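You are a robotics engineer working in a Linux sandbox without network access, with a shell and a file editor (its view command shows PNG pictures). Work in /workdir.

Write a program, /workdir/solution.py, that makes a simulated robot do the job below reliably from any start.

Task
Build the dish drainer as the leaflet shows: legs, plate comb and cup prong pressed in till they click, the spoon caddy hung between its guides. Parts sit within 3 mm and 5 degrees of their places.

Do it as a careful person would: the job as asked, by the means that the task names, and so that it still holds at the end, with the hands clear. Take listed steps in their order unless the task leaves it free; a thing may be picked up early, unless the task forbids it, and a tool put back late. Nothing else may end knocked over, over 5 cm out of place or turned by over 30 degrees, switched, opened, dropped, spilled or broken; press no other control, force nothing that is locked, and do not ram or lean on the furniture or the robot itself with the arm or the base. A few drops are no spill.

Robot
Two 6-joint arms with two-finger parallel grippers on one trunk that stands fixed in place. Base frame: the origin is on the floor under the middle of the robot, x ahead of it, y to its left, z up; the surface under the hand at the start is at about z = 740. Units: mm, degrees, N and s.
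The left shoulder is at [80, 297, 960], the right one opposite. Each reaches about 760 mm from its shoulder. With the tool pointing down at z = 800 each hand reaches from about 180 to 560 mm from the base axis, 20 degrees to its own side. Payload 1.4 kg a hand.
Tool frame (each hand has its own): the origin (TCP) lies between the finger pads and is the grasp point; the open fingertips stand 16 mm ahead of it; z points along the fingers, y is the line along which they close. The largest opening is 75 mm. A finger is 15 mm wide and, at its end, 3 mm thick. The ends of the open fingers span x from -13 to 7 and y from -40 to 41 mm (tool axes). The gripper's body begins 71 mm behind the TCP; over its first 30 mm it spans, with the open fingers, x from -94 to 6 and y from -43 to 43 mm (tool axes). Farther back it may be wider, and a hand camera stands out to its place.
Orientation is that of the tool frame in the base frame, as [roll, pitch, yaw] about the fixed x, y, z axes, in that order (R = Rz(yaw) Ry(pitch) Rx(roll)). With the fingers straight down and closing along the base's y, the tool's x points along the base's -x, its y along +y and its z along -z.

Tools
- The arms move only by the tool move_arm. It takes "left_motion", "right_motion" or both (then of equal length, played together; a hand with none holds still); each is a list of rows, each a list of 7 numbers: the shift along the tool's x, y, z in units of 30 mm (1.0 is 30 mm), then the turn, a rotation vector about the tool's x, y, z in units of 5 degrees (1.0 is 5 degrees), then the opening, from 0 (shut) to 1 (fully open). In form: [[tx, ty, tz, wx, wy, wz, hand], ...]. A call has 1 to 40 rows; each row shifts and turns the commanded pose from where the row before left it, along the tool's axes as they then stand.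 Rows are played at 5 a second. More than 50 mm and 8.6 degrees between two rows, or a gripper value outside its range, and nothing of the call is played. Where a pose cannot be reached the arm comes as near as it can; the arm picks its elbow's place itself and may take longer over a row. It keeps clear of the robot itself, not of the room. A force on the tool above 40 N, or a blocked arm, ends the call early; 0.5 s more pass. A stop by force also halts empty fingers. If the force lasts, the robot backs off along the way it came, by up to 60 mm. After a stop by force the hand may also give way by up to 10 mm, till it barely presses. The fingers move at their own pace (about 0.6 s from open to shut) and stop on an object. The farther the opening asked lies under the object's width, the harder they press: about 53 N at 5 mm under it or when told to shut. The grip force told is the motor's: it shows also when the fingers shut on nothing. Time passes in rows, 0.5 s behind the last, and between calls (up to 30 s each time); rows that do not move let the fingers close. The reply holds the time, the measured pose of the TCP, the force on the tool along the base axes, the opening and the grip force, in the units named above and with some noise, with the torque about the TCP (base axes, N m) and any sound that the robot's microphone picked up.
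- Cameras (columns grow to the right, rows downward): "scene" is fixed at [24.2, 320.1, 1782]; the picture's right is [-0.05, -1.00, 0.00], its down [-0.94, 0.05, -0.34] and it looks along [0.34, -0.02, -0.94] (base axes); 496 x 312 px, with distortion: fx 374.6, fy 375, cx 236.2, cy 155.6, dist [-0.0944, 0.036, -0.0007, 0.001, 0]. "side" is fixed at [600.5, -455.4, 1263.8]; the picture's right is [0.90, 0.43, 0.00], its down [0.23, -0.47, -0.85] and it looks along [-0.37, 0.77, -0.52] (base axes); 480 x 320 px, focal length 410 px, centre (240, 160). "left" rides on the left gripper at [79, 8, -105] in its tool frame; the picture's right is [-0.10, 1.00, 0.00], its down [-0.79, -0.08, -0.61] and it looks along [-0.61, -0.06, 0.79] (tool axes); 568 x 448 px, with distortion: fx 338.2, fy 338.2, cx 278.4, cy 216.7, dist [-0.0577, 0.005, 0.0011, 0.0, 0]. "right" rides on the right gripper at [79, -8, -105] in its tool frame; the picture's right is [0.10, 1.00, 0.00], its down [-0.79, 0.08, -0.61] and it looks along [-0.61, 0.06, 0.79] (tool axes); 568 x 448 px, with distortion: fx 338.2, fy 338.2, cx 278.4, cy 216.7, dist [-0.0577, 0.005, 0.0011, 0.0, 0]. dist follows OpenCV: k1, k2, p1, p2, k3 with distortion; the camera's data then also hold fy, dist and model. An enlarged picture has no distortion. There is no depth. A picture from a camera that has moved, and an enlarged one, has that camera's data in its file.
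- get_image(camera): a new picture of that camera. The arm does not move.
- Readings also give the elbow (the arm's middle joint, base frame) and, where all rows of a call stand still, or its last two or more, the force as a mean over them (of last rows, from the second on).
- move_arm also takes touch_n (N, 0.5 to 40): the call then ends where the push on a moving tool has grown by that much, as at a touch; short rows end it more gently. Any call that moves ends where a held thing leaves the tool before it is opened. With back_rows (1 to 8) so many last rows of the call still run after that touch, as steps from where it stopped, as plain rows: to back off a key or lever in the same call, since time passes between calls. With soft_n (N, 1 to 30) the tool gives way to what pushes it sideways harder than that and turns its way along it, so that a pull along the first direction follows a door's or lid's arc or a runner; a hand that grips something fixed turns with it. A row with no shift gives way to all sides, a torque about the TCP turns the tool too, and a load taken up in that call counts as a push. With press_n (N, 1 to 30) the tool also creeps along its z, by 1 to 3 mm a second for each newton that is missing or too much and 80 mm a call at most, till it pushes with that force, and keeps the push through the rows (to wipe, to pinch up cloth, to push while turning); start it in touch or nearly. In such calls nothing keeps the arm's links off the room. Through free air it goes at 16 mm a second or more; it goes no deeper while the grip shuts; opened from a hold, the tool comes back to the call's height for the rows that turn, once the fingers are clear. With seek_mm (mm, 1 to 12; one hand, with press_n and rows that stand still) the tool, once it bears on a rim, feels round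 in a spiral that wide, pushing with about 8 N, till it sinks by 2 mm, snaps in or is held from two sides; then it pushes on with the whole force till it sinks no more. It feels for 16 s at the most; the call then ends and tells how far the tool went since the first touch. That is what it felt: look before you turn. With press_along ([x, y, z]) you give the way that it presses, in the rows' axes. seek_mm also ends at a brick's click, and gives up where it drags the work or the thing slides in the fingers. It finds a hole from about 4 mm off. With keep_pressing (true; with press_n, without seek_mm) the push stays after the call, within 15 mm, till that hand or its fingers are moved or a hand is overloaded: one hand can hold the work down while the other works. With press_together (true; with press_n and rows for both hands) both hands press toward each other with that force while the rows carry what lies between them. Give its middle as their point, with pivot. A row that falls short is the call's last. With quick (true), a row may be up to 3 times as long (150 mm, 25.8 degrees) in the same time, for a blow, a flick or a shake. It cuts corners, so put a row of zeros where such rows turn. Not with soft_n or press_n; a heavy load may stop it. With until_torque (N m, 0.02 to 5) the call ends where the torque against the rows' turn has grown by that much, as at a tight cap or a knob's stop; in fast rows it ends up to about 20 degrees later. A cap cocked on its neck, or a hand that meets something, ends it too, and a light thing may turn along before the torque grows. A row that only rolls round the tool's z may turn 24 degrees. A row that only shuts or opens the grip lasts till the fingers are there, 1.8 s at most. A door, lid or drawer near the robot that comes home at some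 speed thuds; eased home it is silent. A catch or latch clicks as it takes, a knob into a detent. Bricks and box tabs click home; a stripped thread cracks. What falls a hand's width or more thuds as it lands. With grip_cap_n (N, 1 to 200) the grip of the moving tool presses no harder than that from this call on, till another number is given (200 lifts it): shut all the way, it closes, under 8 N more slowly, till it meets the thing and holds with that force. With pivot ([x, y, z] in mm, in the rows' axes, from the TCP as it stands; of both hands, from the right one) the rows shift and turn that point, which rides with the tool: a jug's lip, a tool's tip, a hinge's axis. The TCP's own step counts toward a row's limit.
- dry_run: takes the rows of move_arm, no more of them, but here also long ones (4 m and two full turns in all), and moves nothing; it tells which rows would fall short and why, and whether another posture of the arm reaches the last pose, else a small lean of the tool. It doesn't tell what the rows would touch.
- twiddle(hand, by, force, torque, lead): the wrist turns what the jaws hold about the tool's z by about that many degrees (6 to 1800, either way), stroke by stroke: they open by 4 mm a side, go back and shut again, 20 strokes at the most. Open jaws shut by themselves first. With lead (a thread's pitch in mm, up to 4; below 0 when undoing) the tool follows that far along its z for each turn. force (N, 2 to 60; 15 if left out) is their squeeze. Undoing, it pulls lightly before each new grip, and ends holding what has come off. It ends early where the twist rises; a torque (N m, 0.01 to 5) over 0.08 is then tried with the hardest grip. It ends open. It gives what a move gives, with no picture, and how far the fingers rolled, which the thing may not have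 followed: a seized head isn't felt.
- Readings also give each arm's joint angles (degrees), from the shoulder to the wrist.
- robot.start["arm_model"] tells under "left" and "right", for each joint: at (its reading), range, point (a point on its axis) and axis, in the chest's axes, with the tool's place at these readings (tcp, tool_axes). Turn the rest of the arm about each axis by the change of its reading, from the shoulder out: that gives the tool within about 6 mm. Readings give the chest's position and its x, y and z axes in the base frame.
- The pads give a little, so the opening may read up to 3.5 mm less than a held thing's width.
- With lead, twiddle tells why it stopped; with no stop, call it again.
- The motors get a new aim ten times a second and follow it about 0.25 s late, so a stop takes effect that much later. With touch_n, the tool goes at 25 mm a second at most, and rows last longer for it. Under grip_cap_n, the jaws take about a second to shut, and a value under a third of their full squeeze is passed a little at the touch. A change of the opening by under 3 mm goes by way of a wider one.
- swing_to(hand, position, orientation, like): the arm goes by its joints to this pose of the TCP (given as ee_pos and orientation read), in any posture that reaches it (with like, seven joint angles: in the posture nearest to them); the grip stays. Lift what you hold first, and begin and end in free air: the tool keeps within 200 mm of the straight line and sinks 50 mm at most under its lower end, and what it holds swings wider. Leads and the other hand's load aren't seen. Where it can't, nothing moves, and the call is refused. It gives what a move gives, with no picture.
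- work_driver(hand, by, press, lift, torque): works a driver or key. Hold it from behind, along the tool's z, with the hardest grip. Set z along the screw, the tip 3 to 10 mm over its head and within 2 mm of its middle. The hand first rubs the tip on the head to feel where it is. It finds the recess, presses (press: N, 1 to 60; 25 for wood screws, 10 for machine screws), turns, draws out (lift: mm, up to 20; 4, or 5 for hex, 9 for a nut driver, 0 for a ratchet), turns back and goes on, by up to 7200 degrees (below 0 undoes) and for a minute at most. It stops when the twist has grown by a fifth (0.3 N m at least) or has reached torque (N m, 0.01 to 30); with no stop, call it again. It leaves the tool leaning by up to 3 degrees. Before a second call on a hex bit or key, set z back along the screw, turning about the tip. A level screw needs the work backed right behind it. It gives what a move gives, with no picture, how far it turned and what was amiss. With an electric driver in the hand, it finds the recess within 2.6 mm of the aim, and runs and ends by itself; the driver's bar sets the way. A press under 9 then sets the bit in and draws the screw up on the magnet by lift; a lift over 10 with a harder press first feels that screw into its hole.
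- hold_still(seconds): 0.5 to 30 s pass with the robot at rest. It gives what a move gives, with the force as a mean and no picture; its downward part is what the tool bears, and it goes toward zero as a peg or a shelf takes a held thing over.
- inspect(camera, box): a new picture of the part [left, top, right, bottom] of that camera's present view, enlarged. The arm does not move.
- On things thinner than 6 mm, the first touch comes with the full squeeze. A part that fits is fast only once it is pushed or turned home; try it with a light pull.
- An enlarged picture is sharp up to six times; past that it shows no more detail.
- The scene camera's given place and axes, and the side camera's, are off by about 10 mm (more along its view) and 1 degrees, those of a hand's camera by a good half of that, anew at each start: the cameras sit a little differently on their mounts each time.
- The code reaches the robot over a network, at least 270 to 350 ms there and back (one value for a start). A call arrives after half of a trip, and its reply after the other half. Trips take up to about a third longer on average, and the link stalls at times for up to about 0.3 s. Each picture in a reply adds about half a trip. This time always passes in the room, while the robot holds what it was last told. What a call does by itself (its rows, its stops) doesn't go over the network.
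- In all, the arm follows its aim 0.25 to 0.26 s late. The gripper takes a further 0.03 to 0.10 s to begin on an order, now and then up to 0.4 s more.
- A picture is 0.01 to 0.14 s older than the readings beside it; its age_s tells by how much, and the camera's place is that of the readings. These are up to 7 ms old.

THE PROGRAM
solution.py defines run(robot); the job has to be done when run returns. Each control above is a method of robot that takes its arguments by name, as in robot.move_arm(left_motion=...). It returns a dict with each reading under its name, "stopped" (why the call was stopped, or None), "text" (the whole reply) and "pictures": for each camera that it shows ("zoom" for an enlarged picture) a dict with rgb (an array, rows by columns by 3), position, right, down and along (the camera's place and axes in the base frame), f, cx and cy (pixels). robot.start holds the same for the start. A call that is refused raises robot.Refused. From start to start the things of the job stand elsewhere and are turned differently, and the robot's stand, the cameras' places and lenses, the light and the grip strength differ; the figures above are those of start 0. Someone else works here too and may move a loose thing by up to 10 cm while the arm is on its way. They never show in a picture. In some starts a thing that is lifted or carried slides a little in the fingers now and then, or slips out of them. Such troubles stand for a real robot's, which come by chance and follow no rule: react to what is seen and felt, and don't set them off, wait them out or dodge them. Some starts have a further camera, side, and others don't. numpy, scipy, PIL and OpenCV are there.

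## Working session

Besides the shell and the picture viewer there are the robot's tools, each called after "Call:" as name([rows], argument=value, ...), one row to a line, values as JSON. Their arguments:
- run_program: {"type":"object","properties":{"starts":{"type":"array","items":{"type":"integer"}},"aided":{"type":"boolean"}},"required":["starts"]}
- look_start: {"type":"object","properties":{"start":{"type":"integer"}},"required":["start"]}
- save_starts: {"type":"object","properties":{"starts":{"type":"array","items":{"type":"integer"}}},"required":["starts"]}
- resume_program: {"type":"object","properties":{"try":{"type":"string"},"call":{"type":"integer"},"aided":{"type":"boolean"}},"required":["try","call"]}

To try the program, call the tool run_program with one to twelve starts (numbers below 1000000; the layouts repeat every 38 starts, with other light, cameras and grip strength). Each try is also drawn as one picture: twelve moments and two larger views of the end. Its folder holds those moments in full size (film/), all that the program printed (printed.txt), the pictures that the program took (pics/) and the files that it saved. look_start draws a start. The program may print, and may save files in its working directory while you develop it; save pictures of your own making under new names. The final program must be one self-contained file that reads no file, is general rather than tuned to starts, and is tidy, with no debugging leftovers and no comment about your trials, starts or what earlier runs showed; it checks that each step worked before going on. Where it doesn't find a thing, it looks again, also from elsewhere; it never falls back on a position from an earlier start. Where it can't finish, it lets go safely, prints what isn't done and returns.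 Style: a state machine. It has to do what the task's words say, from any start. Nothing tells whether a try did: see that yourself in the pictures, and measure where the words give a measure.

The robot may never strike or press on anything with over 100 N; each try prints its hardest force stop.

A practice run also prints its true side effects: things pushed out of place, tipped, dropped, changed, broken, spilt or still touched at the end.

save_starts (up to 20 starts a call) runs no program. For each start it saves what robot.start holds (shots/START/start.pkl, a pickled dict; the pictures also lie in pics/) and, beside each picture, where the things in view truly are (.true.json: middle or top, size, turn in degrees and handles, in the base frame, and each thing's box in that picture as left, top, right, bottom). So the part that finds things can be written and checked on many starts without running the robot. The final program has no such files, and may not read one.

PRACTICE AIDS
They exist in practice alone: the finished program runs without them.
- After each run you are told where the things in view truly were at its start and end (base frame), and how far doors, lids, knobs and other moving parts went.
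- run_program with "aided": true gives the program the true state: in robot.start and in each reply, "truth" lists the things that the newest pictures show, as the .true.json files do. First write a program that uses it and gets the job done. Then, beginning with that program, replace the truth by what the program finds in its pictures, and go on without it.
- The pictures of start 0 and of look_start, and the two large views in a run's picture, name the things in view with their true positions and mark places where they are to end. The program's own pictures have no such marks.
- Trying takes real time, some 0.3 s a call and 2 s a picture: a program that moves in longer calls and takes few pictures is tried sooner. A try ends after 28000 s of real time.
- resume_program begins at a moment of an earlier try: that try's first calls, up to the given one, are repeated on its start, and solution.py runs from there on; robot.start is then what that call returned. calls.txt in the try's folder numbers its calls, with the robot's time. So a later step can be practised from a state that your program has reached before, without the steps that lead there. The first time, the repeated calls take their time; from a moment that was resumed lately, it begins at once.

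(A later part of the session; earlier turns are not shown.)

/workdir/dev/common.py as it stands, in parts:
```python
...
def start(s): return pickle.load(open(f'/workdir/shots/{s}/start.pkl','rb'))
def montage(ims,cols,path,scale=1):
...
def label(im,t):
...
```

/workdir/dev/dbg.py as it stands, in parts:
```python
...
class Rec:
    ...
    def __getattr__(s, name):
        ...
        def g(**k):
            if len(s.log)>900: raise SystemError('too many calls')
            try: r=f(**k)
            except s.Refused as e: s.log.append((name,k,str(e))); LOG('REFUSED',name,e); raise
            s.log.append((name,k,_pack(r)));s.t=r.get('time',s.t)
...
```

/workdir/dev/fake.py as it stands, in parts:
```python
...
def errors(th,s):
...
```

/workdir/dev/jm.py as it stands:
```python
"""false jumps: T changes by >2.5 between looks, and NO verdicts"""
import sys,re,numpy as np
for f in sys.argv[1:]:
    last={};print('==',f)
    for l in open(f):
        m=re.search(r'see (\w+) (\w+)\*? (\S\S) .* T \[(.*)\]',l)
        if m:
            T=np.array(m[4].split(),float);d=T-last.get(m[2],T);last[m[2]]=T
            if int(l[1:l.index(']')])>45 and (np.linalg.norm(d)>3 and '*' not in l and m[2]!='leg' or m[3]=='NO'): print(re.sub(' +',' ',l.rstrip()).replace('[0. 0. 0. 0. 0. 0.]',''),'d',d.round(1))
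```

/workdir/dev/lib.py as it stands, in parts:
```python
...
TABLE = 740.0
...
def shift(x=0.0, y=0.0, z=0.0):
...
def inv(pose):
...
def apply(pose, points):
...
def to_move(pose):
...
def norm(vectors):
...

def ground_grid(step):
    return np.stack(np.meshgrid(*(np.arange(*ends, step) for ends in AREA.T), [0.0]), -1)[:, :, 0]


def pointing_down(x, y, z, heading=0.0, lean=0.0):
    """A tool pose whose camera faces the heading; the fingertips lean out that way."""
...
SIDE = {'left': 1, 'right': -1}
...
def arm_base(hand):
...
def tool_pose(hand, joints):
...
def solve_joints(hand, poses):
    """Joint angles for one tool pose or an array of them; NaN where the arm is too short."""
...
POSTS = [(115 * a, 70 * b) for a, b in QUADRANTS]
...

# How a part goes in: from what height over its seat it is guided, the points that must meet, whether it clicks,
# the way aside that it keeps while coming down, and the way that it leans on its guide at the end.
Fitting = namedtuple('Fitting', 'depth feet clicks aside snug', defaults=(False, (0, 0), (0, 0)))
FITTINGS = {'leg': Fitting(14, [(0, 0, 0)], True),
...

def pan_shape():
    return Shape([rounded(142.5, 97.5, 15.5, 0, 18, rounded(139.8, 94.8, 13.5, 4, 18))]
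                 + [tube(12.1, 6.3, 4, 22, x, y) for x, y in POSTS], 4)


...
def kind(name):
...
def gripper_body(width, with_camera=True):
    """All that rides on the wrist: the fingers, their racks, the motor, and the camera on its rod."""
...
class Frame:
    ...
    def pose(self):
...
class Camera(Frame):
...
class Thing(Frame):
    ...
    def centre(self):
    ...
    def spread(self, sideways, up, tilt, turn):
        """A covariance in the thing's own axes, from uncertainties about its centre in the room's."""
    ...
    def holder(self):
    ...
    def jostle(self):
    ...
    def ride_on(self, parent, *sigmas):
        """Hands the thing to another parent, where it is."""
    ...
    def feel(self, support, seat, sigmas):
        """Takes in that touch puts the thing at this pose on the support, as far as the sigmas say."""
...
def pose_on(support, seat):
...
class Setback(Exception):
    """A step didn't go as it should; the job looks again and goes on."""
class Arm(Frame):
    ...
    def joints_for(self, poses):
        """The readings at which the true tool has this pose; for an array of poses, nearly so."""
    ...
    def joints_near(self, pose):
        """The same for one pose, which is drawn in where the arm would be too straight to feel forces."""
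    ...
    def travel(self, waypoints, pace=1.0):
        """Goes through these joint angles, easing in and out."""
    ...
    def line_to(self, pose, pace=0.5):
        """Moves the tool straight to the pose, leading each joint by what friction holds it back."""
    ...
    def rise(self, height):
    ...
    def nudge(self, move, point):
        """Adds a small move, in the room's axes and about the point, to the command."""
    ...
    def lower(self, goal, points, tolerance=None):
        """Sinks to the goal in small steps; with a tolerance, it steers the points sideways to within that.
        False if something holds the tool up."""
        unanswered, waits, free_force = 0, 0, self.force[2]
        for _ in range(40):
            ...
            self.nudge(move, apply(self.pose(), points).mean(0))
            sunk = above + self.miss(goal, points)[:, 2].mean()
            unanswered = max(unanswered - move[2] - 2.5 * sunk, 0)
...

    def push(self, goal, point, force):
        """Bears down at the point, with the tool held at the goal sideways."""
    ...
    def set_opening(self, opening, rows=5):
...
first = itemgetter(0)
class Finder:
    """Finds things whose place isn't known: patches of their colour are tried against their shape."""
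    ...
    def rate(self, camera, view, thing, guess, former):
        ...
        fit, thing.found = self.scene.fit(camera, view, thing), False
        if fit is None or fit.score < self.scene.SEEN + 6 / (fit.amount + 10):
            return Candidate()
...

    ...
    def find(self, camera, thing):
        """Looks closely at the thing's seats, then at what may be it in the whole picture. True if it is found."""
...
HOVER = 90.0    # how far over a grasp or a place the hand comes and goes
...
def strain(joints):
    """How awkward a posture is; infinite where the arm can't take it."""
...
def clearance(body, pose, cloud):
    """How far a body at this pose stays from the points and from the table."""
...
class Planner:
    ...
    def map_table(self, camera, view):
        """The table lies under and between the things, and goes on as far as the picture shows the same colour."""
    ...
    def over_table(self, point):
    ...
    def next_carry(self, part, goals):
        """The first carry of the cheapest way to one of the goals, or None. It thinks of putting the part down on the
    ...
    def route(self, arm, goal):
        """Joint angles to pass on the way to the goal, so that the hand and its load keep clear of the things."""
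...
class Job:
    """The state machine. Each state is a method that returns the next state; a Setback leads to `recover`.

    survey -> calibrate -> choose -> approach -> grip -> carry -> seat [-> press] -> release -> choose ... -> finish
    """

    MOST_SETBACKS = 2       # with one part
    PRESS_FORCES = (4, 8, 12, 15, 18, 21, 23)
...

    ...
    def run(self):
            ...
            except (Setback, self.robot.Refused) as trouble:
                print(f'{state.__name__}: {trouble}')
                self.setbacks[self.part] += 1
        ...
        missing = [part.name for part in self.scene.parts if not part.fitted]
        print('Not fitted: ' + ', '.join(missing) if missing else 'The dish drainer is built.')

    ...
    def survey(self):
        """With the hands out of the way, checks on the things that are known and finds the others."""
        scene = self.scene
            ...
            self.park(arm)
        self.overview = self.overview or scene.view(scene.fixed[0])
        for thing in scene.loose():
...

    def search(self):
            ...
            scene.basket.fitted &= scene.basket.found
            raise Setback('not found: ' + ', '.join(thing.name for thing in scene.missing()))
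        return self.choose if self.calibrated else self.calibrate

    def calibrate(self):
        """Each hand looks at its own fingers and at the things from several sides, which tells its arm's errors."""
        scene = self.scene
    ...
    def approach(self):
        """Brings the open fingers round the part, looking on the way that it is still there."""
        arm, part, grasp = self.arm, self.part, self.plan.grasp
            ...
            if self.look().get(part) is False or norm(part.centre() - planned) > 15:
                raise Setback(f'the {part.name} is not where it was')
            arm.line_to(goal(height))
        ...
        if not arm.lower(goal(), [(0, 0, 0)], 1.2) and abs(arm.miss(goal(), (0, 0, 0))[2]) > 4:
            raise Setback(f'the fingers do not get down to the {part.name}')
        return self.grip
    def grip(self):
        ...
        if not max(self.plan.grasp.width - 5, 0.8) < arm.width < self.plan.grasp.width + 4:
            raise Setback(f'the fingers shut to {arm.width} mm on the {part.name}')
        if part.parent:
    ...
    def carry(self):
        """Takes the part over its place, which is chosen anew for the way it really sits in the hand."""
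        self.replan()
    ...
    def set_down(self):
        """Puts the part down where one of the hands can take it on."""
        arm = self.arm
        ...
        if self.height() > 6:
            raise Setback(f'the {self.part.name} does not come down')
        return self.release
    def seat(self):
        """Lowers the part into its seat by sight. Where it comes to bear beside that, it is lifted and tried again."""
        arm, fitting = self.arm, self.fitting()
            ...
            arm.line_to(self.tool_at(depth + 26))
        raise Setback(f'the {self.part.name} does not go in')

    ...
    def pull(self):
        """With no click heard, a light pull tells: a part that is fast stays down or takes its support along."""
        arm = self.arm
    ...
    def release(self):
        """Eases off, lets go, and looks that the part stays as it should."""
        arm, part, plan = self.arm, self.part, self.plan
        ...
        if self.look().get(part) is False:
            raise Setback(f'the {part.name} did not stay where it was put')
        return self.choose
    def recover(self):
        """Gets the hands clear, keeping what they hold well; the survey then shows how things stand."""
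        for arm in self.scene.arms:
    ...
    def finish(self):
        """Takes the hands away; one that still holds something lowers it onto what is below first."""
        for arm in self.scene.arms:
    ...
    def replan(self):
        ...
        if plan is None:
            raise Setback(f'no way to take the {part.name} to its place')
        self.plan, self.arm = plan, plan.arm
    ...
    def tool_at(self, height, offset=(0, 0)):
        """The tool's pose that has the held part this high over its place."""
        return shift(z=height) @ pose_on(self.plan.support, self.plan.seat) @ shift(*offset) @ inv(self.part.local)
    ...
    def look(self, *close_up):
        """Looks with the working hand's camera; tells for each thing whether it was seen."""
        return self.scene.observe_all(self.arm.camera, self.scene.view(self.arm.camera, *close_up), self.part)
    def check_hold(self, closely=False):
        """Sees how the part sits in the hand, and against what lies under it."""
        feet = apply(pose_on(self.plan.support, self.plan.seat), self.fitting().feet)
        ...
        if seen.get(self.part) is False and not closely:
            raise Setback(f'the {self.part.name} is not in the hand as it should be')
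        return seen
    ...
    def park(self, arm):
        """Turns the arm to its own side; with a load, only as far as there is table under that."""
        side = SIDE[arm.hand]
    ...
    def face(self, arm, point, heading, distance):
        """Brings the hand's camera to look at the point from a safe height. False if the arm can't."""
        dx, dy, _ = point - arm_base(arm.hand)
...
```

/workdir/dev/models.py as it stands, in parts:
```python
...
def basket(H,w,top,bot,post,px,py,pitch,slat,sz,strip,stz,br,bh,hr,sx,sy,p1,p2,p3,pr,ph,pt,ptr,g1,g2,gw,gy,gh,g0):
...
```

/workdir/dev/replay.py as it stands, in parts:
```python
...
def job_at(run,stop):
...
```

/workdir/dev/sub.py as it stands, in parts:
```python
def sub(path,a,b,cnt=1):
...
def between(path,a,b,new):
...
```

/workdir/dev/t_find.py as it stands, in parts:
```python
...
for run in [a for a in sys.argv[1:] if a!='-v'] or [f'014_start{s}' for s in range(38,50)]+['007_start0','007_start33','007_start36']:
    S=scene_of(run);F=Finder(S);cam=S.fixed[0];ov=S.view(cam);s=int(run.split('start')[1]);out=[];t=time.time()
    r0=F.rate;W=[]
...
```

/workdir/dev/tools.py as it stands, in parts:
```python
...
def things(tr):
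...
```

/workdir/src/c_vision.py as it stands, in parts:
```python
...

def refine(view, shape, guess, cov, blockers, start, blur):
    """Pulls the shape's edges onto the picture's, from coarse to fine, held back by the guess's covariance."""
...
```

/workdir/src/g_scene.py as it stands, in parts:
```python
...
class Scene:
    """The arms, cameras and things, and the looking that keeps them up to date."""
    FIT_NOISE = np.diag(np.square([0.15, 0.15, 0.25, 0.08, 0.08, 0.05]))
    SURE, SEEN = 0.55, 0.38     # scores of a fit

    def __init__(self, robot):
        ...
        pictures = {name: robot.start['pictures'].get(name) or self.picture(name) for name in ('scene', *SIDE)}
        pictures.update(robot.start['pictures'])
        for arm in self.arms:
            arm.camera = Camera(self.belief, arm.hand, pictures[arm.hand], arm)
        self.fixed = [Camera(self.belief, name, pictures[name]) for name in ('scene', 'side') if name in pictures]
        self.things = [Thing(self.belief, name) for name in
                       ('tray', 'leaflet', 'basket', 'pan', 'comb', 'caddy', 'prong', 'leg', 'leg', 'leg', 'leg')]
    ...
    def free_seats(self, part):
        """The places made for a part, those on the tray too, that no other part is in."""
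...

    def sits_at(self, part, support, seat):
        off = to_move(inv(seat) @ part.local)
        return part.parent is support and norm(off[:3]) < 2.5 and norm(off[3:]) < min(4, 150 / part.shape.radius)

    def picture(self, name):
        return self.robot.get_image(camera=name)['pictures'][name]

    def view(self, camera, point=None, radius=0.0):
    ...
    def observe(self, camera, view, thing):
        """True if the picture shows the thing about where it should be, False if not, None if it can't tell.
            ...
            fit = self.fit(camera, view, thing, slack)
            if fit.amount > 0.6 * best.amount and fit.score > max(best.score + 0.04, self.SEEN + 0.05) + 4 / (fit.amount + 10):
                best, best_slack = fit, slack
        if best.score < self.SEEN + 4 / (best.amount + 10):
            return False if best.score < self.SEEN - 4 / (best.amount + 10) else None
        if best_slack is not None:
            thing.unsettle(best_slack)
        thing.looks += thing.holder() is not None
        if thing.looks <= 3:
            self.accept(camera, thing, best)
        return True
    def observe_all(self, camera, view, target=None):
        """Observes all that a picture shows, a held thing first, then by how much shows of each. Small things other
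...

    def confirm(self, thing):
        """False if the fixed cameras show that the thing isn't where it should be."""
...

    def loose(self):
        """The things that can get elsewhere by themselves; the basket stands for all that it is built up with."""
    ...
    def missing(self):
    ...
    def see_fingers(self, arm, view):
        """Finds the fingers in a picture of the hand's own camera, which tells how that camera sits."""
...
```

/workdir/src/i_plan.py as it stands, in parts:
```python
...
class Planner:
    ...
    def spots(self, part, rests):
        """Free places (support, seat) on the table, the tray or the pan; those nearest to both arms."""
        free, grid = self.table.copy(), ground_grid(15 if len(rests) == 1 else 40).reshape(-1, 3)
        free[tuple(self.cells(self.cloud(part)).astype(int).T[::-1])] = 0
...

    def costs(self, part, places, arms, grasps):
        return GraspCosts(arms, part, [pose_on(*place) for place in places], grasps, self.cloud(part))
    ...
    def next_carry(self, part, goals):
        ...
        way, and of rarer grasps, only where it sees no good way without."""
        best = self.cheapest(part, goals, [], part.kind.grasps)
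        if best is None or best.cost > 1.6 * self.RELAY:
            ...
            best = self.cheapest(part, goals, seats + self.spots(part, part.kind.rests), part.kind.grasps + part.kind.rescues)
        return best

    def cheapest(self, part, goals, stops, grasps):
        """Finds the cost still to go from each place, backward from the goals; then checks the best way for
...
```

```bash
cd /workdir/dev; cat > /tmp/e.py <<'E'
from sub import *
sub('d_parts.py','''# How a part goes in: from what height over its seat it is guided, the points that must meet, whether it clicks,
# the way aside that it keeps while coming down, and the way that it leans on its guide at the end.
''','''# How a part goes in. gates: the heights over its seat at which it must be in line. entered: the height under which
# it has gone in. feet: the points that must meet. wall: the side on which it slides down along a wall.
''')
between('d_parts.py','Fitting = namedtuple','\n\n\ndef pan_shape','''Fitting = namedtuple('Fitting', 'gates entered feet clicks wall', defaults=(False, np.zeros(2)))
FITTINGS = {'leg': Fitting([14], 9, [(0, 0, 0)], True),
            'basket': Fitting([13], 4, [(x, y, 0) for x, y in POSTS]),
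            'comb': Fitting([9], 6, [(-33, 0, 0), (33, 0, 0)], True),
            'prong': Fitting([9], 7.2, [(0, 0, 0)], True),
            'caddy': Fitting([18, 6], 3.5, [(-20, 28, 60), (20, 28, 60)], False, np.array([0.0, 1.0]))}''')
# arm
sub('f_arm.py','unanswered, waits, free_force = 0, 0, self.force[2]','unanswered, waits, free_force = 0, 0, np.clip(self.force[2], -1, 2)')
sub('f_arm.py','sunk = above + self.miss(goal, points)[:, 2].mean()','sunk = max(above + self.miss(goal, points)[:, 2].mean(), 0)')
# scene
sub('g_scene.py','SURE, SEEN = 0.55, 0.38     # scores of a fit','SURE, SEEN, GONE = 0.55, 0.36, 0.3      # scores of a fit')
sub('g_scene.py','''        pictures.update(robot.start['pictures'])
''','')
sub('g_scene.py','''        self.fixed = [Camera(self.belief, name, pictures[name]) for name in ('scene', 'side') if name in pictures]
''','''        self.overhead = Camera(self.belief, 'scene', pictures['scene'])
''')
between('g_scene.py','    def sits_at','    def picture','''    def sits_at(self, part, support, seat):
        """Whether the part is within what the job allows of this place."""
        middle = shift(*part.shape.centre)
        off = to_move(inv(pose_on(support, seat) @ middle) @ part.pose() @ middle)
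        return part.parent is support and norm(off[:3]) < 2.8 and norm(off[3:]) < min(4.5, 150 / part.shape.radius)

''')
sub('g_scene.py','''            if fit.amount > 0.6 * best.amount and fit.score > max(best.score + 0.04, self.SEEN + 0.05) + 4 / (fit.amount + 10):
''','''            if fit.amount > 0.6 * best.amount and fit.score > max(best.score, self.SEEN) + 0.04 + luck(fit):
''')
sub('g_scene.py','''        if best.score < self.SEEN + 4 / (best.amount + 10):
            return False if best.score < self.SEEN - 4 / (best.amount + 10) else None
''','''        if best.score < self.SEEN + luck(best):
            return False if best.score < min(self.SEEN - luck(best), self.GONE) else None
''')
between('g_scene.py','    def confirm','    def loose','''    def check(self, *things):
        """Observes things that are close together in an enlarged picture from overhead."""
        view = self.view(self.overhead, things[0].centre(), things[0].shape.radius + 25)
        return {thing: self.observe(self.overhead, view, thing) for thing in things}

''')
sub('g_scene.py','''        thing.looks += thing.holder() is not None
        if thing.looks <= 3:
''','''        in_own_hand = thing.holder() is not None and thing.holder() is camera.parent
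        thing.looks += in_own_hand
        if thing.looks <= 3 or not in_own_hand:
''')
sub('c_vision.py','''def refine(view''','''def luck(fit):
    """How much of a fit's score may be chance."""
    return 4 / (fit.amount + 10)


def refine(view''')
sub('h_find.py','self.scene.SEEN + 6 / (fit.amount + 10)','self.scene.SEEN + 1.5 * luck(fit)')
E
PYTHONPATH=. python /tmp/e.py
cat > ../src/j_job.py <<'E'
# -------------------------------------------------------------------------------------------------------- the job

class Job:
    """The state machine. Each state is a method that returns the next state; a Setback leads to `recover`.

    survey -> search -> calibrate -> choose -> ... -> survey -> search -> choose -> finish
    For each part: choose -> approach -> grip -> carry -> seat [-> press [-> pull]] -> release -> choose
    To hand it on: choose -> approach -> grip -> carry -> set_down -> release -> choose
    """

    MOST_ATTEMPTS = 12      # with one part
    MOST_LOWERINGS = 10     # in one attempt
    PRESS_FORCES = (4, 8, 12, 15, 18, 21, 23)

    def __init__(self, robot):
        self.robot, self.scene = robot, Scene(robot)
        self.finder, self.planner = Finder(self.scene), Planner(self.scene)
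        self.overview = self.part = self.plan = self.arm = None
        self.calibrated = self.surveyed = False
        self.attempts = Counter()

    def run(self):
        state = self.survey
        while state is not None and self.attempts[self.part] < self.MOST_ATTEMPTS + 8:
            try:
                state = state()
            except (Setback, self.robot.Refused) as trouble:
                print(f'{state.__name__}: {trouble}')
                self.attempts[self.part] += 1
                state = self.recover if self.attempts[self.part] < self.MOST_ATTEMPTS + 4 else self.finish
        left = [part.name for part in self.scene.parts if not part.fitted]
        print('Not fitted: ' + ', '.join(left) if left else 'The dish drainer is built.')

    # ---- states

    def survey(self):
        """With the hands out of the way, checks on the things that are known and finds the others."""
        scene = self.scene
        for arm in scene.arms[::-1]:
            self.park(arm)
        self.overview = self.overview or scene.view(scene.overhead)
        for thing in scene.loose():
            if not thing.found or scene.check(thing)[thing] is False:
                thing.fitted &= thing is scene.basket
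                self.finder.find(scene.overhead, thing)
        self.surveyed = True
        return self.search

    def search(self):
        """Looks with the hands' cameras for what wasn't found from overhead."""
        scene = self.scene
        for arm in scene.arms[::-1]:
            for x, y, heading in SEARCH_VIEWS[arm.hand]:
                if scene.missing() and not arm.held and self.face(arm, (x, y, TABLE), heading, 420):
                    scene.observe_all(arm.camera, scene.view(arm.camera))
                    for thing in scene.missing():
                        self.finder.find(arm.camera, thing)
        if scene.missing():
            scene.basket.fitted &= scene.basket.found
            raise Setback('not found: ' + ', '.join(thing.name for thing in scene.missing()))
        return self.choose if self.calibrated else self.calibrate

    def calibrate(self):
        """Each hand looks at its own fingers and at the things from several sides, which tells its arm's errors."""
        scene = self.scene
        left, right = scene.arms
        for arm, tour in ((right, (scene.tray, scene.tray, scene.tray, scene.pan)),
                          (left, (scene.basket, scene.pan, scene.pan, scene.tray))):
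            for thing, heading, opening in zip(tour, (0, 50, -50, 0), (20, 75, 45, 45)):
                arm.opening = opening
                if self.face(arm, thing.centre(), heading, 340):
                    view = scene.view(arm.camera)
                    scene.see_fingers(arm, view)
                    scene.observe_all(arm.camera, view)
        self.planner.map_table(scene.overhead, self.overview)
        self.calibrated = True
        return self.choose

    def choose(self):
        """Takes the leaflet's next step; with none left, it has everything looked over once more."""
        scene = self.scene
        for part in (scene.basket, scene.caddy):
            part.fitted = any(scene.sits_at(part, *goal) for goal in scene.goals(part))
        held = [arm.held for arm in scene.arms if arm.held]
        todo = held or [part for part in scene.parts if not part.fitted]
        if not todo:
            return self.finish if self.surveyed else self.survey
        if self.part not in todo or self.part.kind is not todo[0].kind:
            self.part = min([part for part in todo if part.kind is todo[0].kind],
                            key=lambda part: norm(part.centre() - arm_base('left')))
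        if self.giving_up() and not held:
            return self.finish
        self.surveyed = False
        self.replan()
        return self.carry if held else self.approach

    def approach(self):
        """Brings the open fingers round the part, looking on the way that it is still there."""
        arm, part, grasp = self.arm, self.part, self.plan.grasp

        def goal(height=0.0):
            return shift(z=height) @ part.pose() @ grasp.pose

        arm.opening = grasp.opening
        planned = part.centre()
        self.go(arm, goal(HOVER))
        for height in (45, 12, None):
            if self.look().get(part) is False or norm(part.centre() - planned) > 15:
                raise Setback(f'the {part.name} is not where it was')
            if height:
                arm.line_to(goal(height))
        if not arm.lower(goal(), [(0, 0, 0)], 1.2) and abs(arm.miss(goal(), (0, 0, 0))[2]) > 4:
            raise Setback(f'the fingers do not get down to the {part.name}')
        return self.grip

    def grip(self):
        """Shuts the fingers and lifts the part, unless it stands in its seat already and only needs pressing."""
        arm, part = self.arm, self.part
        arm.set_opening(0, 6)
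        if not max(self.plan.grasp.width - 5, 0.8) < arm.width < self.plan.grasp.width + 4:
            raise Setback(f'the fingers shut to {arm.width} mm on the {part.name}')
        if part.parent:
            part.parent.jostle()
        part.ride_on(arm, 1.5, 0.4, 2, 2)
        arm.held, arm.sounds = part, ''
        if self.plan.final and self.fitting().clicks and norm(arm.miss(self.tool_at(0), self.feet())).max() < 7:
            return self.press
        arm.rise(HOVER)
        self.check_hold()
        return self.carry

    def carry(self):
        """Takes the part over its place, which is chosen anew for the way it really sits in the hand."""
        self.replan()
        self.go(self.arm, self.tool_at(HOVER, -12 * self.fitting().wall))
        self.check_place()
        into_seat = any(support is self.plan.support and norm(seat[:3, 3] - self.plan.seat[:3, 3]) < 1
                        for support, seat in self.scene.free_seats(self.part))
        return self.seat if into_seat else self.set_down

    def set_down(self):
        """Puts the part down where one of the hands can take it on."""
        arm = self.arm
        arm.line_to(self.tool_at(16))
        self.check_hold()
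        arm.lower(self.tool_at(4), self.feet(), 2.5)
        arm.lower(self.tool_at(-6), self.feet())
        if self.height() > 6:
            raise Setback(f'the {self.part.name} does not come down')
        return self.release

    def seat(self):
        """Lowers the part into its seat by sight. Where it comes to bear beside that, it is lifted and tried again."""
        arm, fitting, misses = self.arm, self.fitting(), []
        top, wall = fitting.gates[0], fitting.wall
        arm.line_to(self.tool_at(top + 32, -12 * wall))
        self.check_place()
        while len(misses) < self.MOST_LOWERINGS:
            aim = likeliest_aim(misses, wall)
            arm.line_to(self.tool_at(top + 16, -8 * wall))
            self.check_place()
            arm.lower(self.tool_at(top + 8, aim - wall), self.feet(), 1.5)
            self.look_closely()
            arm.lower(self.tool_at(top + 1.5, aim + 1.5 * wall), self.feet(), 0.6 + norm(wall))
            for gate in fitting.gates[1:]:
                arm.lower(self.tool_at(top - 4), self.feet())
                self.look_closely()
                arm.lower(self.tool_at(gate + 1.5, aim + wall * self.beside()), self.feet(), 0.6)
            arm.lower(self.tool_at(-4), self.feet())
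            self.plan.support.jostle()
            self.check_hold()
            if self.clicked() or self.height() < fitting.entered:
                return self.press if fitting.clicks and self.plan.final else self.release
            misses.append(self.beside())
            arm.line_to(self.tool_at(top + 26))
        raise Setback(f'the {self.part.name} does not go in')

    def press(self):
        """Presses harder and harder till the part has clicked and is home."""
        arm, part, plan = self.arm, self.part, self.plan
        part.feel(plan.support, plan.seat, (0.5, 0.5, 30, 30, 30, 30))
        for force in self.PRESS_FORCES:
            with suppress(Setback):     # far out, the arm gives up a high force as soon as it has reached it
                arm.push(self.tool_at(0), part.pose()[:3, 3], force)
            if self.clicked() and force >= 8:
                part.feel(plan.support, plan.seat, (0.3, 0.3, 0.5, 1, 1, 30))
                return self.release
        return self.pull

    def pull(self):
        """With no click heard, a light pull tells: a part that is fast stays down or takes its support along."""
        arm, part, scene, support = self.arm, self.part, self.scene, self.plan.support
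        arm.push(self.tool_at(0), part.centre(), 0)
        self.check_hold()
        for _ in range(8):
            if self.height() < 5:
                arm.nudge((0, 0, 2.5, 0, 0, 0), part.centre())
        fit = scene.fit(arm.camera, scene.view(arm.camera), support, support.spread(2, 3, 2, 1))
        if fit is None or (inv(arm.camera.pose() @ fit.pose @ self.plan.seat) @ part.pose())[2, 3] > 2:
            raise Setback(f'the {part.name} does not click')
        arm.lower(self.tool_at(-4), self.feet())
        return self.release

    def release(self):
        """Eases off, lets go, and looks that the part stays as it should."""
        arm, part, plan = self.arm, self.part, self.plan
        fast = self.fitting().clicks and (plan.final or self.clicked())
        arm.push(arm.pose(), part.centre(), 1)
        self.let_go(arm)
        part.ride_on(plan.support, 1.5, 2, 2, 1.5)
        part.feel(plan.support, plan.seat, np.full(6, 0.3) if fast else (30, 30, 1, 1, 1, 30))
        part.fitted = fast
        self.attempts[part] += 1
        if plan.support:
            plan.support.jostle()
        arm.rise(HOVER)
        if self.look().get(part) is False:
            raise Setback(f'the {part.name} did not stay where it was put')
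        if part is self.scene.basket and self.scene.check(part, self.scene.pan)[self.scene.pan] is False:
            raise Setback('the pan is not where it was')
        return self.choose

    def recover(self):
        """Gets the hands clear, keeping what they hold well; the survey then shows how things stand."""
        for arm in self.scene.arms:
            if arm.held and self.clicked():
                return self.release
            if arm.held and arm.width < max(self.plan.grasp.width - 6, 0.8):
                arm.held.ride_on(None, 0, 0, 0, 0)
                arm.held.found, arm.held = False, None
            if not arm.held and arm.opening < 1:
                self.let_go(arm)
            if arm.pose()[2, 3] < TABLE + 200:
                arm.rise(HOVER)
        return self.choose if self.giving_up() else self.survey

    def finish(self):
        """Takes the hands away; one that still holds something lowers it onto what is below first."""
        for arm in self.scene.arms:
            if arm.held:
                while arm.lower(shift(z=-40) @ arm.pose(), [(0, 0, 0)]):
                    pass
                self.let_go(arm)
                arm.rise(HOVER)
            self.park(arm)
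        return None

    # ---- what the states share

    def giving_up(self):
        return self.attempts[self.part] >= self.MOST_ATTEMPTS or self.attempts[None] >= 3

    def replan(self):
        """Plans the next carry toward the part's place or, on giving up, to where it can be left."""
        part, scene = self.part, self.scene
        goals = [place for place in scene.free_seats(part) if place[0] is not scene.tray]
        if self.giving_up():
            goals = self.planner.stops(part)[:20]
        elif part.name == 'leg':
            goals = [max(goals, key=lambda goal: norm(pose_on(*goal)[:3, 3] - arm_base('right')))]
        plan = goals and self.planner.next_carry(part, goals)
        if not plan:
            raise Setback(f'no way to take the {part.name} to its place')
        self.plan, self.arm = plan._replace(final=plan.final and not self.giving_up()), plan.arm

    def fitting(self):
        return FITTINGS[self.part.name]

    def tool_at(self, height, offset=(0, 0)):
        """The tool's pose that has the held part this high over its place."""
        return shift(z=height) @ pose_on(self.plan.support, self.plan.seat) @ shift(*offset) @ inv(self.part.local)

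    def feet(self):
        return apply(self.part.local, self.fitting().feet)

    def height(self):
        return -self.arm.miss(self.tool_at(0), self.feet())[:, 2].min()

    def beside(self):
        """How far the held part is beside its place, in that place's axes."""
        return -self.arm.miss(self.tool_at(0), self.feet()).mean(0) @ pose_on(self.plan.support, self.plan.seat)[:3, :2]

    def clicked(self):
        return 'snap' in self.arm.sounds or 'click' in self.arm.sounds

    def look(self, *close_up):
        """Looks with the working hand's camera; tells for each thing whether it was seen."""
        return self.scene.observe_all(self.arm.camera, self.scene.view(self.arm.camera, *close_up), self.part)

    def look_closely(self):
        if self.part is self.scene.basket:
            self.check_place()
        else:
            feet = apply(pose_on(self.plan.support, self.plan.seat), self.fitting().feet)
            self.look(feet.mean(0) + (0, 0, 20), self.part.shape.radius)

    def check_hold(self):
        """Sees how the part sits in the hand, and against what lies under it."""
        seen = self.look()
        if seen.get(self.part) is False:
            raise Setback(f'the {self.part.name} is not in the hand as it should be')
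        return seen

    def check_place(self):
        """Also sees that the support is still there. The basket hides it from the hand, but not from overhead."""
        seen, support = self.check_hold(), self.plan.support
        if self.part is self.scene.basket and support:
            seen = self.scene.check(self.part, support)
        if seen.get(support) is False:
            raise Setback(f'the {support.name} is not where it was')

    def let_go(self, arm):
        arm.set_opening(min(arm.width + 12, 75))
        arm.held = None

    def go(self, arm, pose):
        for other in self.scene.arms:
            if other is not arm:
                self.park(other)
        arm.travel(self.planner.route(arm, arm.joints_near(pose)))

    def park(self, arm):
        """Turns the arm to its own side; with a load, only as far as there is table under that."""
        side = SIDE[arm.hand]
        joints = solve_joints(arm.hand, pointing_down(95, 520 * side, 980, 80 * side, 10))
        if arm.held:
            turned = [np.r_[yaw, arm.joints[1:]] for yaw in np.linspace(45 * side, arm.joints[0], 12)]
            safe = [one for one in turned if self.planner.over_table(tool_pose(arm.hand, one)[:3, 3])]
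            joints = safe[0] if safe else arm.joints
        if abs(joints - arm.joints).max() > 5:
            arm.travel(self.planner.route(arm, joints))

    def face(self, arm, point, heading, distance):
        """Brings the hand's camera to look at the point from a safe height. False if the arm can't."""
        dx, dy, _ = point - arm_base(arm.hand)
        cloud = self.planner.cloud()
        for lean in range(0, 60, 5):
            tool = pointing_down(0, 0, 0, np.degrees(np.arctan2(dy, dx)) + heading, lean)
            tool = shift(*point - apply(tool @ arm.camera.local, (0, -distance / 4, distance))) @ tool
            if np.isfinite(strain(arm.joints_for(tool))) and clearance(gripper_body(75), tool, cloud) > 35:
                self.go(arm, tool)
                return True
        return False


# Where each hand looks for a missing thing: x, y and the turn of the hand.
SEARCH_VIEWS = {'right': [(480, -200, 0), (420, 0, 0), (550, -300, 40), (350, -200, -30), (620, -100, -30)],
                'left': [(480, 550, 0), (480, 250, 0), (420, 0, 0), (400, 680, -30), (620, 400, 30), (330, 300, 0)]}


def likeliest_aim(misses, wall):
    """Where, beside its seat as seen, a part is likeliest to go in, given where it didn't. A wall settles one axis."""
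    free = 1 - abs(wall)
    aims = np.mgrid[-6:6.1:0.4, -6:6.1:0.4].T.reshape(-1, 2) * free
    odds = np.exp(-norm(aims))
    for miss in misses:
        odds *= 1 - 0.8 * np.exp(-(norm(aims - miss * free) / 1.8) ** 4)
    return aims[odds.argmax()]


def run(robot):
    Job(robot).run()
E
sed -i "s/scene.fixed\[0\]/scene.overhead/; s/S.fixed\[0\]/S.overhead/g" t_*.py; python build.py dbg.py; python -m pyflakes lib.py 2>&1 | head; grep -n "self.rest\|spots(" ../src/i_plan.py
```

```text
python3.13: No module named pyflakes
87:    def spots(self, part, rests):
121:            best = self.cheapest(part, goals, seats or self.spots(part, part.kind.rests[:1]), part.kind.grasps)
123:            best = self.cheapest(part, goals, seats + self.spots(part, part.kind.rests), part.kind.grasps + part.kind.rescues)
```

```bash
cd /workdir/dev; cat > /tmp/e.py <<'E'
from sub import *
sub('j_job.py','''                arm.lower(self.tool_at(top - 4), self.feet())
                self.look_closely()
                arm.lower(self.tool_at(gate + 1.5, aim + wall * self.beside()), self.feet(), 0.6)
''','''                if arm.lower(self.tool_at(top - 4), self.feet()):
                    self.look_closely()
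                    arm.lower(self.tool_at(gate + 1.5, aim + wall * self.beside()), self.feet(), 0.6)
''')
sub('i_plan.py','''    def costs(self, part, places''','''    def stops(self, part):
        """The places where a part can be left standing; a leg needs a socket for that."""
        return self.scene.free_seats(part) if part.name == 'leg' else self.spots(part, part.kind.rests[:1])

    def costs(self, part, places''')
between('i_plan.py','''        best = self.cheapest(part, goals, [], part.kind.grasps)''','''        return best

    def cheapest''','''        grasps = part.kind.grasps
        best = self.cheapest(part, goals, [], grasps)
        if best is None or best.cost > 1.6 * self.RELAY:
            best = self.cheapest(part, goals, self.stops(part), grasps)
        if best is None:
            lying = self.spots(part, part.kind.rests[1:])
            best = self.cheapest(part, goals, self.stops(part) + lying, grasps + part.kind.rescues)
''')
sub('i_plan.py','ground_grid(15 if len(rests) == 1 else 40)','ground_grid(step)')
sub('i_plan.py','def spots(self, part, rests):','def spots(self, part, rests, step):')
sub('i_plan.py','self.spots(part, part.kind.rests[:1])','self.spots(part, part.kind.rests[:1], 15)')
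sub('i_plan.py','self.spots(part, part.kind.rests[1:])','self.spots(part, part.kind.rests[1:], 40)')
E
PYTHONPATH=. python /tmp/e.py; sed -i 's/len(s.log)>900/len(s.log)>1000/' dbg.py; python build.py dbg.py; cat t_plan.py
```

```text
import sys,time
from fake import *
def setup(s):
    S=Scene(Fake(start(s),{}))
    for t in truth(s):
        n=t['name'].split()[-1];th=next((x for x in S.things if x.name==n and not x.found),None)
        if th and n!='leg': th.put(None,shift(*t['centre'][:2],t['foot_top_z'][0])@rot(2,t['yaw'])@shift(y=-4*(n=='caddy')),1,1,1,1)
    for l,h in zip(S.legs,HOLDERS): l.put(S.tray,h,1,1,1,1)
    if not S.leaflet.found: S.leaflet.put(None,shift(S.pan.pose()[0,3]+275,S.pan.pose()[1,3],740)@rot(2,-90),1,1,1,1)
    P=Planner(S)
    if all(t.found for t in S.things): P.map_table(S.overhead,S.overhead.lens);return S,P
def go(S,P,part,goals,c=None):
    o=part.name[:3]
    for i in range(5):
        c=c or P.next_carry(part,goals)
        if c is None: return o+' NONE!!'
        o+=' %s%.0f/%d'%(c.arm.hand[0],c.cost,c.grasp.width);part.put(c.support,c.seat,1,1,1,1)
        if c.final: part.fitted=True;return o
        o+='@%s'%(c.support.name if c.support else 'table');c=None
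if __name__=='__main__':
  for s in map(int,sys.argv[1:]) if sys.argv[1:] else range(38):
    r=setup(s)
    if not r: print(s,'incomplete');continue
    S,P=r;t=time.time();out=[]
    for g in sorted(S.goals(S.legs[0]),key=lambda g:-norm(pose_on(*g)[:3,3]-arm_base('right'))):
        leg=min([l for l in S.legs if not l.fitted],key=lambda l:norm(l.centre()-arm_base('left')));out.append(go(S,P,leg,[g]))
    for part in [S.basket]+S.inserts:
        if S.goals(part): out.append(go(S,P,part,S.goals(part)))
    print(s,', '.join(out),'%.0fs'%(time.time()-t))
```

Call:
run_program(starts=[41,39], aided=true)

```text
start 41: the program ran to its end; ended at 766 s after 501 calls; force stops 0; side effects: none; picture: runs/017_start41/film.png
truly, at the start (base frame, mm): drainer drip pan middle [530.0, 148.0, 751.0], turned -96.0 degrees; drainer basket middle [591.0, 546.0, 772.0], turned -27.0 degrees; spoon caddy middle [521.0, -227.0, 782.0], turned -89.0 degrees; drainer leg middle [485.0, -78.0, 784.0], turned 91.0 degrees; drainer leg middle [486.0, -138.0, 784.0], turned 91.0 degrees; drainer leg middle [545.0, -77.0, 784.0], turned 91.0 degrees; drainer leg middle [546.0, -137.0, 784.0], turned 91.0 degrees; plate comb middle [635.0, -111.0, 771.0], turned -89.0 degrees; cup prong middle [637.0, -231.0, 787.0], turned 91.0 degrees; yellow parts tray middle [566.0, -157.0, 750.0], turned -89.0 degrees
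truly, at the end (base frame, mm): drainer drip pan middle [537.0, 145.0, 751.0], turned -96.0 degrees; drainer basket middle [537.0, 146.0, 844.0], turned -96.0 degrees; spoon caddy middle [420.0, 99.0, 835.0], turned -96.0 degrees; drainer leg middle [619.0, 252.0, 787.0], turned 129.0 degrees; drainer leg middle [480.0, 267.0, 787.0], turned 128.0 degrees; drainer leg middle [593.0, 23.0, 787.0], turned 114.0 degrees; drainer leg middle [454.0, 39.0, 787.0], turned 116.0 degrees; plate comb middle [542.0, 195.0, 844.0], turned -96.0 degrees; cup prong middle [529.0, 71.0, 860.0], turned 100.0 degrees
The dish drainer is built.
 leg:l(1)*12 leg:l(1)*12 leg:l(15)(1)*8 leg:r(1)*12 bas:l(-2)(0) com:r_ com:l(0)*4*8 pro:r(3)*12 cad:r(14)(0) | wall 787 cpu 58

start 39: the program ran to its end; ended at 668 s after 417 calls; force stops 0; side effects: none; picture: runs/017_start39/film.png
truly, at the start (base frame, mm): drainer drip pan middle [405.0, 130.0, 751.0], turned 7.0 degrees; drainer basket middle [396.0, 508.0, 772.0], turned 103.0 degrees; spoon caddy middle [445.0, -232.0, 782.0], turned -153.0 degrees; drainer leg middle [393.0, -91.0, 784.0], turned 92.0 degrees; drainer leg middle [395.0, -151.0, 784.0], turned 92.0 degrees; drainer leg middle [453.0, -89.0, 784.0], turned 92.0 degrees; drainer leg middle [455.0, -149.0, 784.0], turned 92.0 degrees; plate comb middle [537.0, -110.0, 771.0], turned 63.0 degrees; cup prong middle [548.0, -241.0, 787.0], turned 92.0 degrees; yellow parts tray middle [476.0, -168.0, 750.0], turned -88.0 degrees
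truly, at the end (base frame, mm): drainer drip pan middle [405.0, 130.0, 751.0], turned 7.0 degrees; drainer basket middle [406.0, 130.0, 844.0], turned 7.0 degrees; spoon caddy middle [477.0, 27.0, 835.0], turned 7.0 degrees; drainer leg middle [511.0, 212.0, 787.0], turned 141.0 degrees; drainer leg middle [283.0, 186.0, 787.0], turned 126.0 degrees; drainer leg middle [527.0, 73.0, 787.0], turned 111.0 degrees; drainer leg middle [299.0, 47.0, 787.0], turned 128.0 degrees; plate comb middle [356.0, 125.0, 844.0], turned 6.0 degrees; cup prong middle [480.0, 139.0, 860.0], turned 144.0 degrees
The dish drainer is built.
 leg:l(2)*12 leg:l(1)*12 leg:r(3)*8 leg:r(2)*12 bas:l(1) com:r(1)*4*8 pro:r_ pro:l(6)*12 cad:r(14)(1) | wall 710 cpu 51
```

```bash
cd /workdir/dev; cat > sg.sh <<'E'
#!/bin/bash
# sg.sh run "state part" nth before after regex [n]
n=$(grep "STATE $2" /workdir/runs/$1/log.txt | sed -n "$3p" | tr -d '[' | cut -d']' -f1); python /workdir/dev/lg.py $1 $((n-$4)) $((n+$5)) "$6" $7
E
chmod +x sg.sh; ./sg.sh 017_start41 "carry basket" 1 0 85 'basket|pan' | head -70;  ./sg.sh 017_start39 "carry basket" 1 0 40 'scene'
```

```text
[254] see left basket* ok 0.65/607 0.65/607 [-0.8 0.3 0.1 -0.1 -0.1 0.] T [-3.3 4.5 -0.4]
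[254] see left pan ok 0.53/205 0.43/215 [-0.4 0.7 -0. 0.1 0. 0.] T [-2.2 -0. -0.3]
[254] STATE carry basket t=399
[254] PLAN basket left 1.32 lean 17.85 [ 1.1 -88.1 49.3] w 4 True [533.4 147.2 811.7]
[256] see left basket* ok 0.65/610 0.67/612 [0. -0. -0. -0.1 -0. -0.] T [-1.4 2.8 1.]
[257] see scene basket* ok 0.52/561 0.58/555 0.61/554 [-0.6 1.7 -6. -0.4 0.4 -0.2] T [-0. 2.9 -4.4]
[257] see scene pan ok 0.43/96 0.45/95 [0.8 -0.1 0. -0. 0. -0.] T [-1.7 0.8 -0.3]
[257] STATE seat basket t=404
[259] see left basket* ok 0.67/615 0.67/613 [0.3 -1. 4. -0. -0.6 -0.1] T [-1.1 2.9 -1.3]
[260] see scene basket* ok 0.54/556 0.58/557 0.61/554 [-0.3 4.1 -8.5 0.5 0.6 0.3] T [2.3 2.4 -9.9]
[260] see scene pan ?? 0.39/61 0.48/57 T [-1.9 0.8 -0.3]
[262] see left basket* ok 0.21/599 0.60/608 0.60/608 [2.3 -1.2 6.2 -0.8 -1.3 -0.8] T [0.8 1.4 -3.5]
[263] see scene basket* ok 0.55/556 0.60/553 0.61/549 [-1.8 0.1 -3.6 0.6 1.3 0.7] T [0.4 2.4 -6.8]
[263] see scene pan ?? 0.42/46 T [-2. 0.8 -0.4]
[270] lower True 1.5 miss [0.3 0.6 2.4] max 1.17 rot [-0.1 -0.6 0.2] F [0.9 -0.5 -1.3] h 19.35
[271] see left basket* ok 0.60/621 0.62/560 [0. -2.4 4.6 -0.3 -0.7 -0.2] T [-1.1 2.8 -2.4]
[272] see scene basket* ok 0.54/556 0.58/556 0.60/553 [-0.4 3.1 -6.9 0.5 0.7 0.2] T [1.5 2.3 -9.3]
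[272] see scene pan ?? 0.41/53 T [-2.3 0.7 -0.4]
[275] lower True 0.6 miss [0.6 -0.1 1.7] max 0.73 rot [-0.2 -0.5 0.] F [2.1 -0.1 -2.4] h 13.64
[286] lower True None miss [-2.8 -0.1 -0.9] max 2.84 rot [0.1 1. -0.] F [0.1 0.7 0.] h -1.67
[287] see left basket* ok 0.22/592 0.62/564 0.59/609 [0.8 -2.4 6.3 -0.6 -1. -0.4] T [-1.2 2. -2.3]
[290] see left basket* ok 0.63/576 0.67/614 [-0.3 -0.3 0.3 0. 0.1 0.] T [-1.3 0.1 -2.1]
[291] see scene basket* ok 0.57/562 0.61/564 [-2.6 0. -0.8 -0.1 0.3 0.3] T [-1.1 2.5 -2.6]
[291] see scene pan ok 0.56/45 [1.6 -1.7 -0.2 -0.1 -0. 0.1] T [1.4 2.3 -0.4]
[295] lower True 1.5 miss [1.4 -0.8 -0.2] max 1.94 rot [-0.4 -1. -0.2] F [-1.7 0.9 -1.7] h 23.08
[296] see left basket* ok 0.66/616 0.68/614 [-0.4 -0.5 0.4 0. 0.1 0.1] T [-0.7 3.9 -1.8]
[297] see scene basket* ok 0.57/565 0.60/568 [0.8 0. -0.5 0. 0. -0.1] T [-1. 3.1 -2.]
[297] see scene pan ok 0.58/55 [0.2 -0.1 -0.3 -0. -0. 0.1] T [1.3 2.5 -0.5]
[301] lower True 0.6 miss [0. -0.6 0.4] max 0.61 rot [-0.4 -0.2 -0.] F [2.1 -2.1 -0.3] h 15.11
[311] lower False None miss [1.2 3.6 -3.] max 3.78 rot [0.6 -0. 0.] F [0.3 0.7 5.] h 0.16
[312] see left basket* ok 0.67/612 0.68/611 T [-1.9 2.4 -1.5]
[312] STATE release basket t=463
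[312] height 0.16
[313] push 1 miss [1. -1.4 -0.1] F [-1.5 0.3 0.]
[314] width 15.7 [-0.1 -0.2 0.3]
[316] see left basket ok 0.67/859 0.67/859 [1.4 -0.8 -0.7 -0.1 -0.2 0.] T [-2.4 3.2 -1.1]
[317] see scene basket ok 0.56/441 0.56/439 [0.1 0.1 -0.7 -0. -0. -0.] T [-2.5 3.1 -1.4]
[317] see scene pan ok 0.41/75 0.44/72 [-2.2 -0.2 0. -0. -0. -0.6] T [-1.1 3.1 -0.6]
[317] STATE choose basket t=470
[317] PLAN comb right 16.06 lean 35.0 [0. 0. 47.] w 4 False [390. -95. 740.]
[317] STATE approach comb t=470
[322] see right pan ok 0.61/21 [1.6 1.6 0.7 0. -0.1 0.2] T [-1.6 3.2 -0.6]
[324] see right pan ok 0.55/15 [0.7 0.2 0.5 0.1 -0.1 0.] T [-1.6 3.3 -0.6]
[330] lower True 1.2 miss [1.1 0.1 3.] max 1.08 rot [0.3 -0.2 -0.] F [-4.2 -1. 1.] h
[330] STATE grip comb t=501
[331] width 3.0 [-3.2 -1.2 0.7]
[333] STATE carry comb t=506
[333] PLAN comb right 14.15 lean 35.29 [0.2 1.5 44.7] w 3 False [390. -95. 740.]
[335] see right basket ok 0.58/422 0.59/427 [-0.3 -0.2 0.3 0. 0.1 0.1] T [-3. 3. -1.3]
[335] see right pan ok 0.55/82 0.56/82 [-0.8 0.7 -0.7 -0.1 0.1 0.2] T [-2.2 3.2 -0.6]
[335] STATE set_down comb t=512
[337] see right pan ok 0.62/172 0.62/171 [0.1 0.1 0.4 -0. -0. 0.] T [-2.3 3.1 -0.6]
[337] see right basket ok 0.46/88 0.48/90 [-0. 0.5 -0. 0. 0. -0.] T [-3. 3.1 -0.9]
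[218] STATE carry basket t=353
[218] PLAN basket left 0.69 lean 9.65 [0.5 87.8 49.2] w 4 True [400.8 126.2 812.]
[221] see scene basket* ok 0.56/251 0.59/254 [0.5 -1.8 0.1 -0.1 -0.3 0.1] T [-1.3 -4.8 1.1]
[221] see scene pan ok 0.48/106 0.52/106 [1.3 -2. -0.5 0. -0.1 -0.1] T [-1.1 -6. 0.]
[221] STATE seat basket t=359
[224] see scene basket* ok 0.59/242 0.59/249 [0.2 0.1 -0.4 0. -0.1 0.] T [0.3 -5.9 1.]
[224] see scene pan ok 0.45/90 0.46/90 [0.1 -0.2 -0.1 -0. -0. -0.] T [-0.8 -6.2 0.]
[227] see scene basket* ok 0.59/239 0.60/240 [-0.4 -0.5 -0.2 -0. -0. -0.1] T [0.4 -5.1 0.8]
[227] see scene pan ok 0.50/85 0.51/86 [0. -0. 0. -0. -0. -0.] T [-0.7 -6.3 0.]
[232] lower True 1.5 miss [-0.5 -0.2 0.3] max 0.96 rot [-0.5 -0.7 -0.2] F [-1.8 0.7 -1.5] h 22.6
[234] see scene basket* ok 0.60/236 0.60/234 [0.2 -0.1 -0.2 0. -0.1 0.] T [0.2 -5.6 0.7]
[234] see scene pan ok 0.45/91 0.46/90 [0. -0.1 -0. -0. -0. -0.] T [-0.6 -6.4 0.]
[237] lower True 0.6 miss [0.5 0.3 -0.9] max 0.62 rot [-0.3 -0.4 -0.] F [-0.1 -0.5 -1.9] h 16.49
[246] lower False None miss [0.2 1.1 -4.] max 1.66 rot [-0.2 0.3 0.2] F [0.9 0.2 4.] h 0.78
[247] STATE release basket t=388
[247] height 0.65
[248] push 1 miss [-0.2 -0.5 0.3] F [0.1 0.4 0.6]
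[249] width 15.7 [-0.9 0.3 0.1]
[252] see scene basket ok 0.62/287 0.62/289 [0. 0.3 -0.2 -0. -0.1 -0.] T [0.2 -6.5 -0.3]
[252] see scene pan ok 0.49/134 0.50/135 [0.2 -0.2 -0. -0. -0. -0.] T [-0.5 -7.1 0.]
[252] STATE choose basket t=395
[252] PLAN comb right 1.94 lean 25.0 [0. 0. 36.] w 40 True [355.3 117.1 816.9]
[252] STATE approach comb t=395
```

```bash
cd /workdir/dev; python - <<'E'
from common import *
ims=[label(cv2.imread(f'/workdir/runs/{r}/ov_{n:03d}.jpg')[...,::-1],n) for r,n in [('017_start41',260),('017_start41',297),('017_start39',234),('017_start41',317)]]
montage(ims,2,'/tmp/m.jpg',.9)
E
```

```text
(no output)
```

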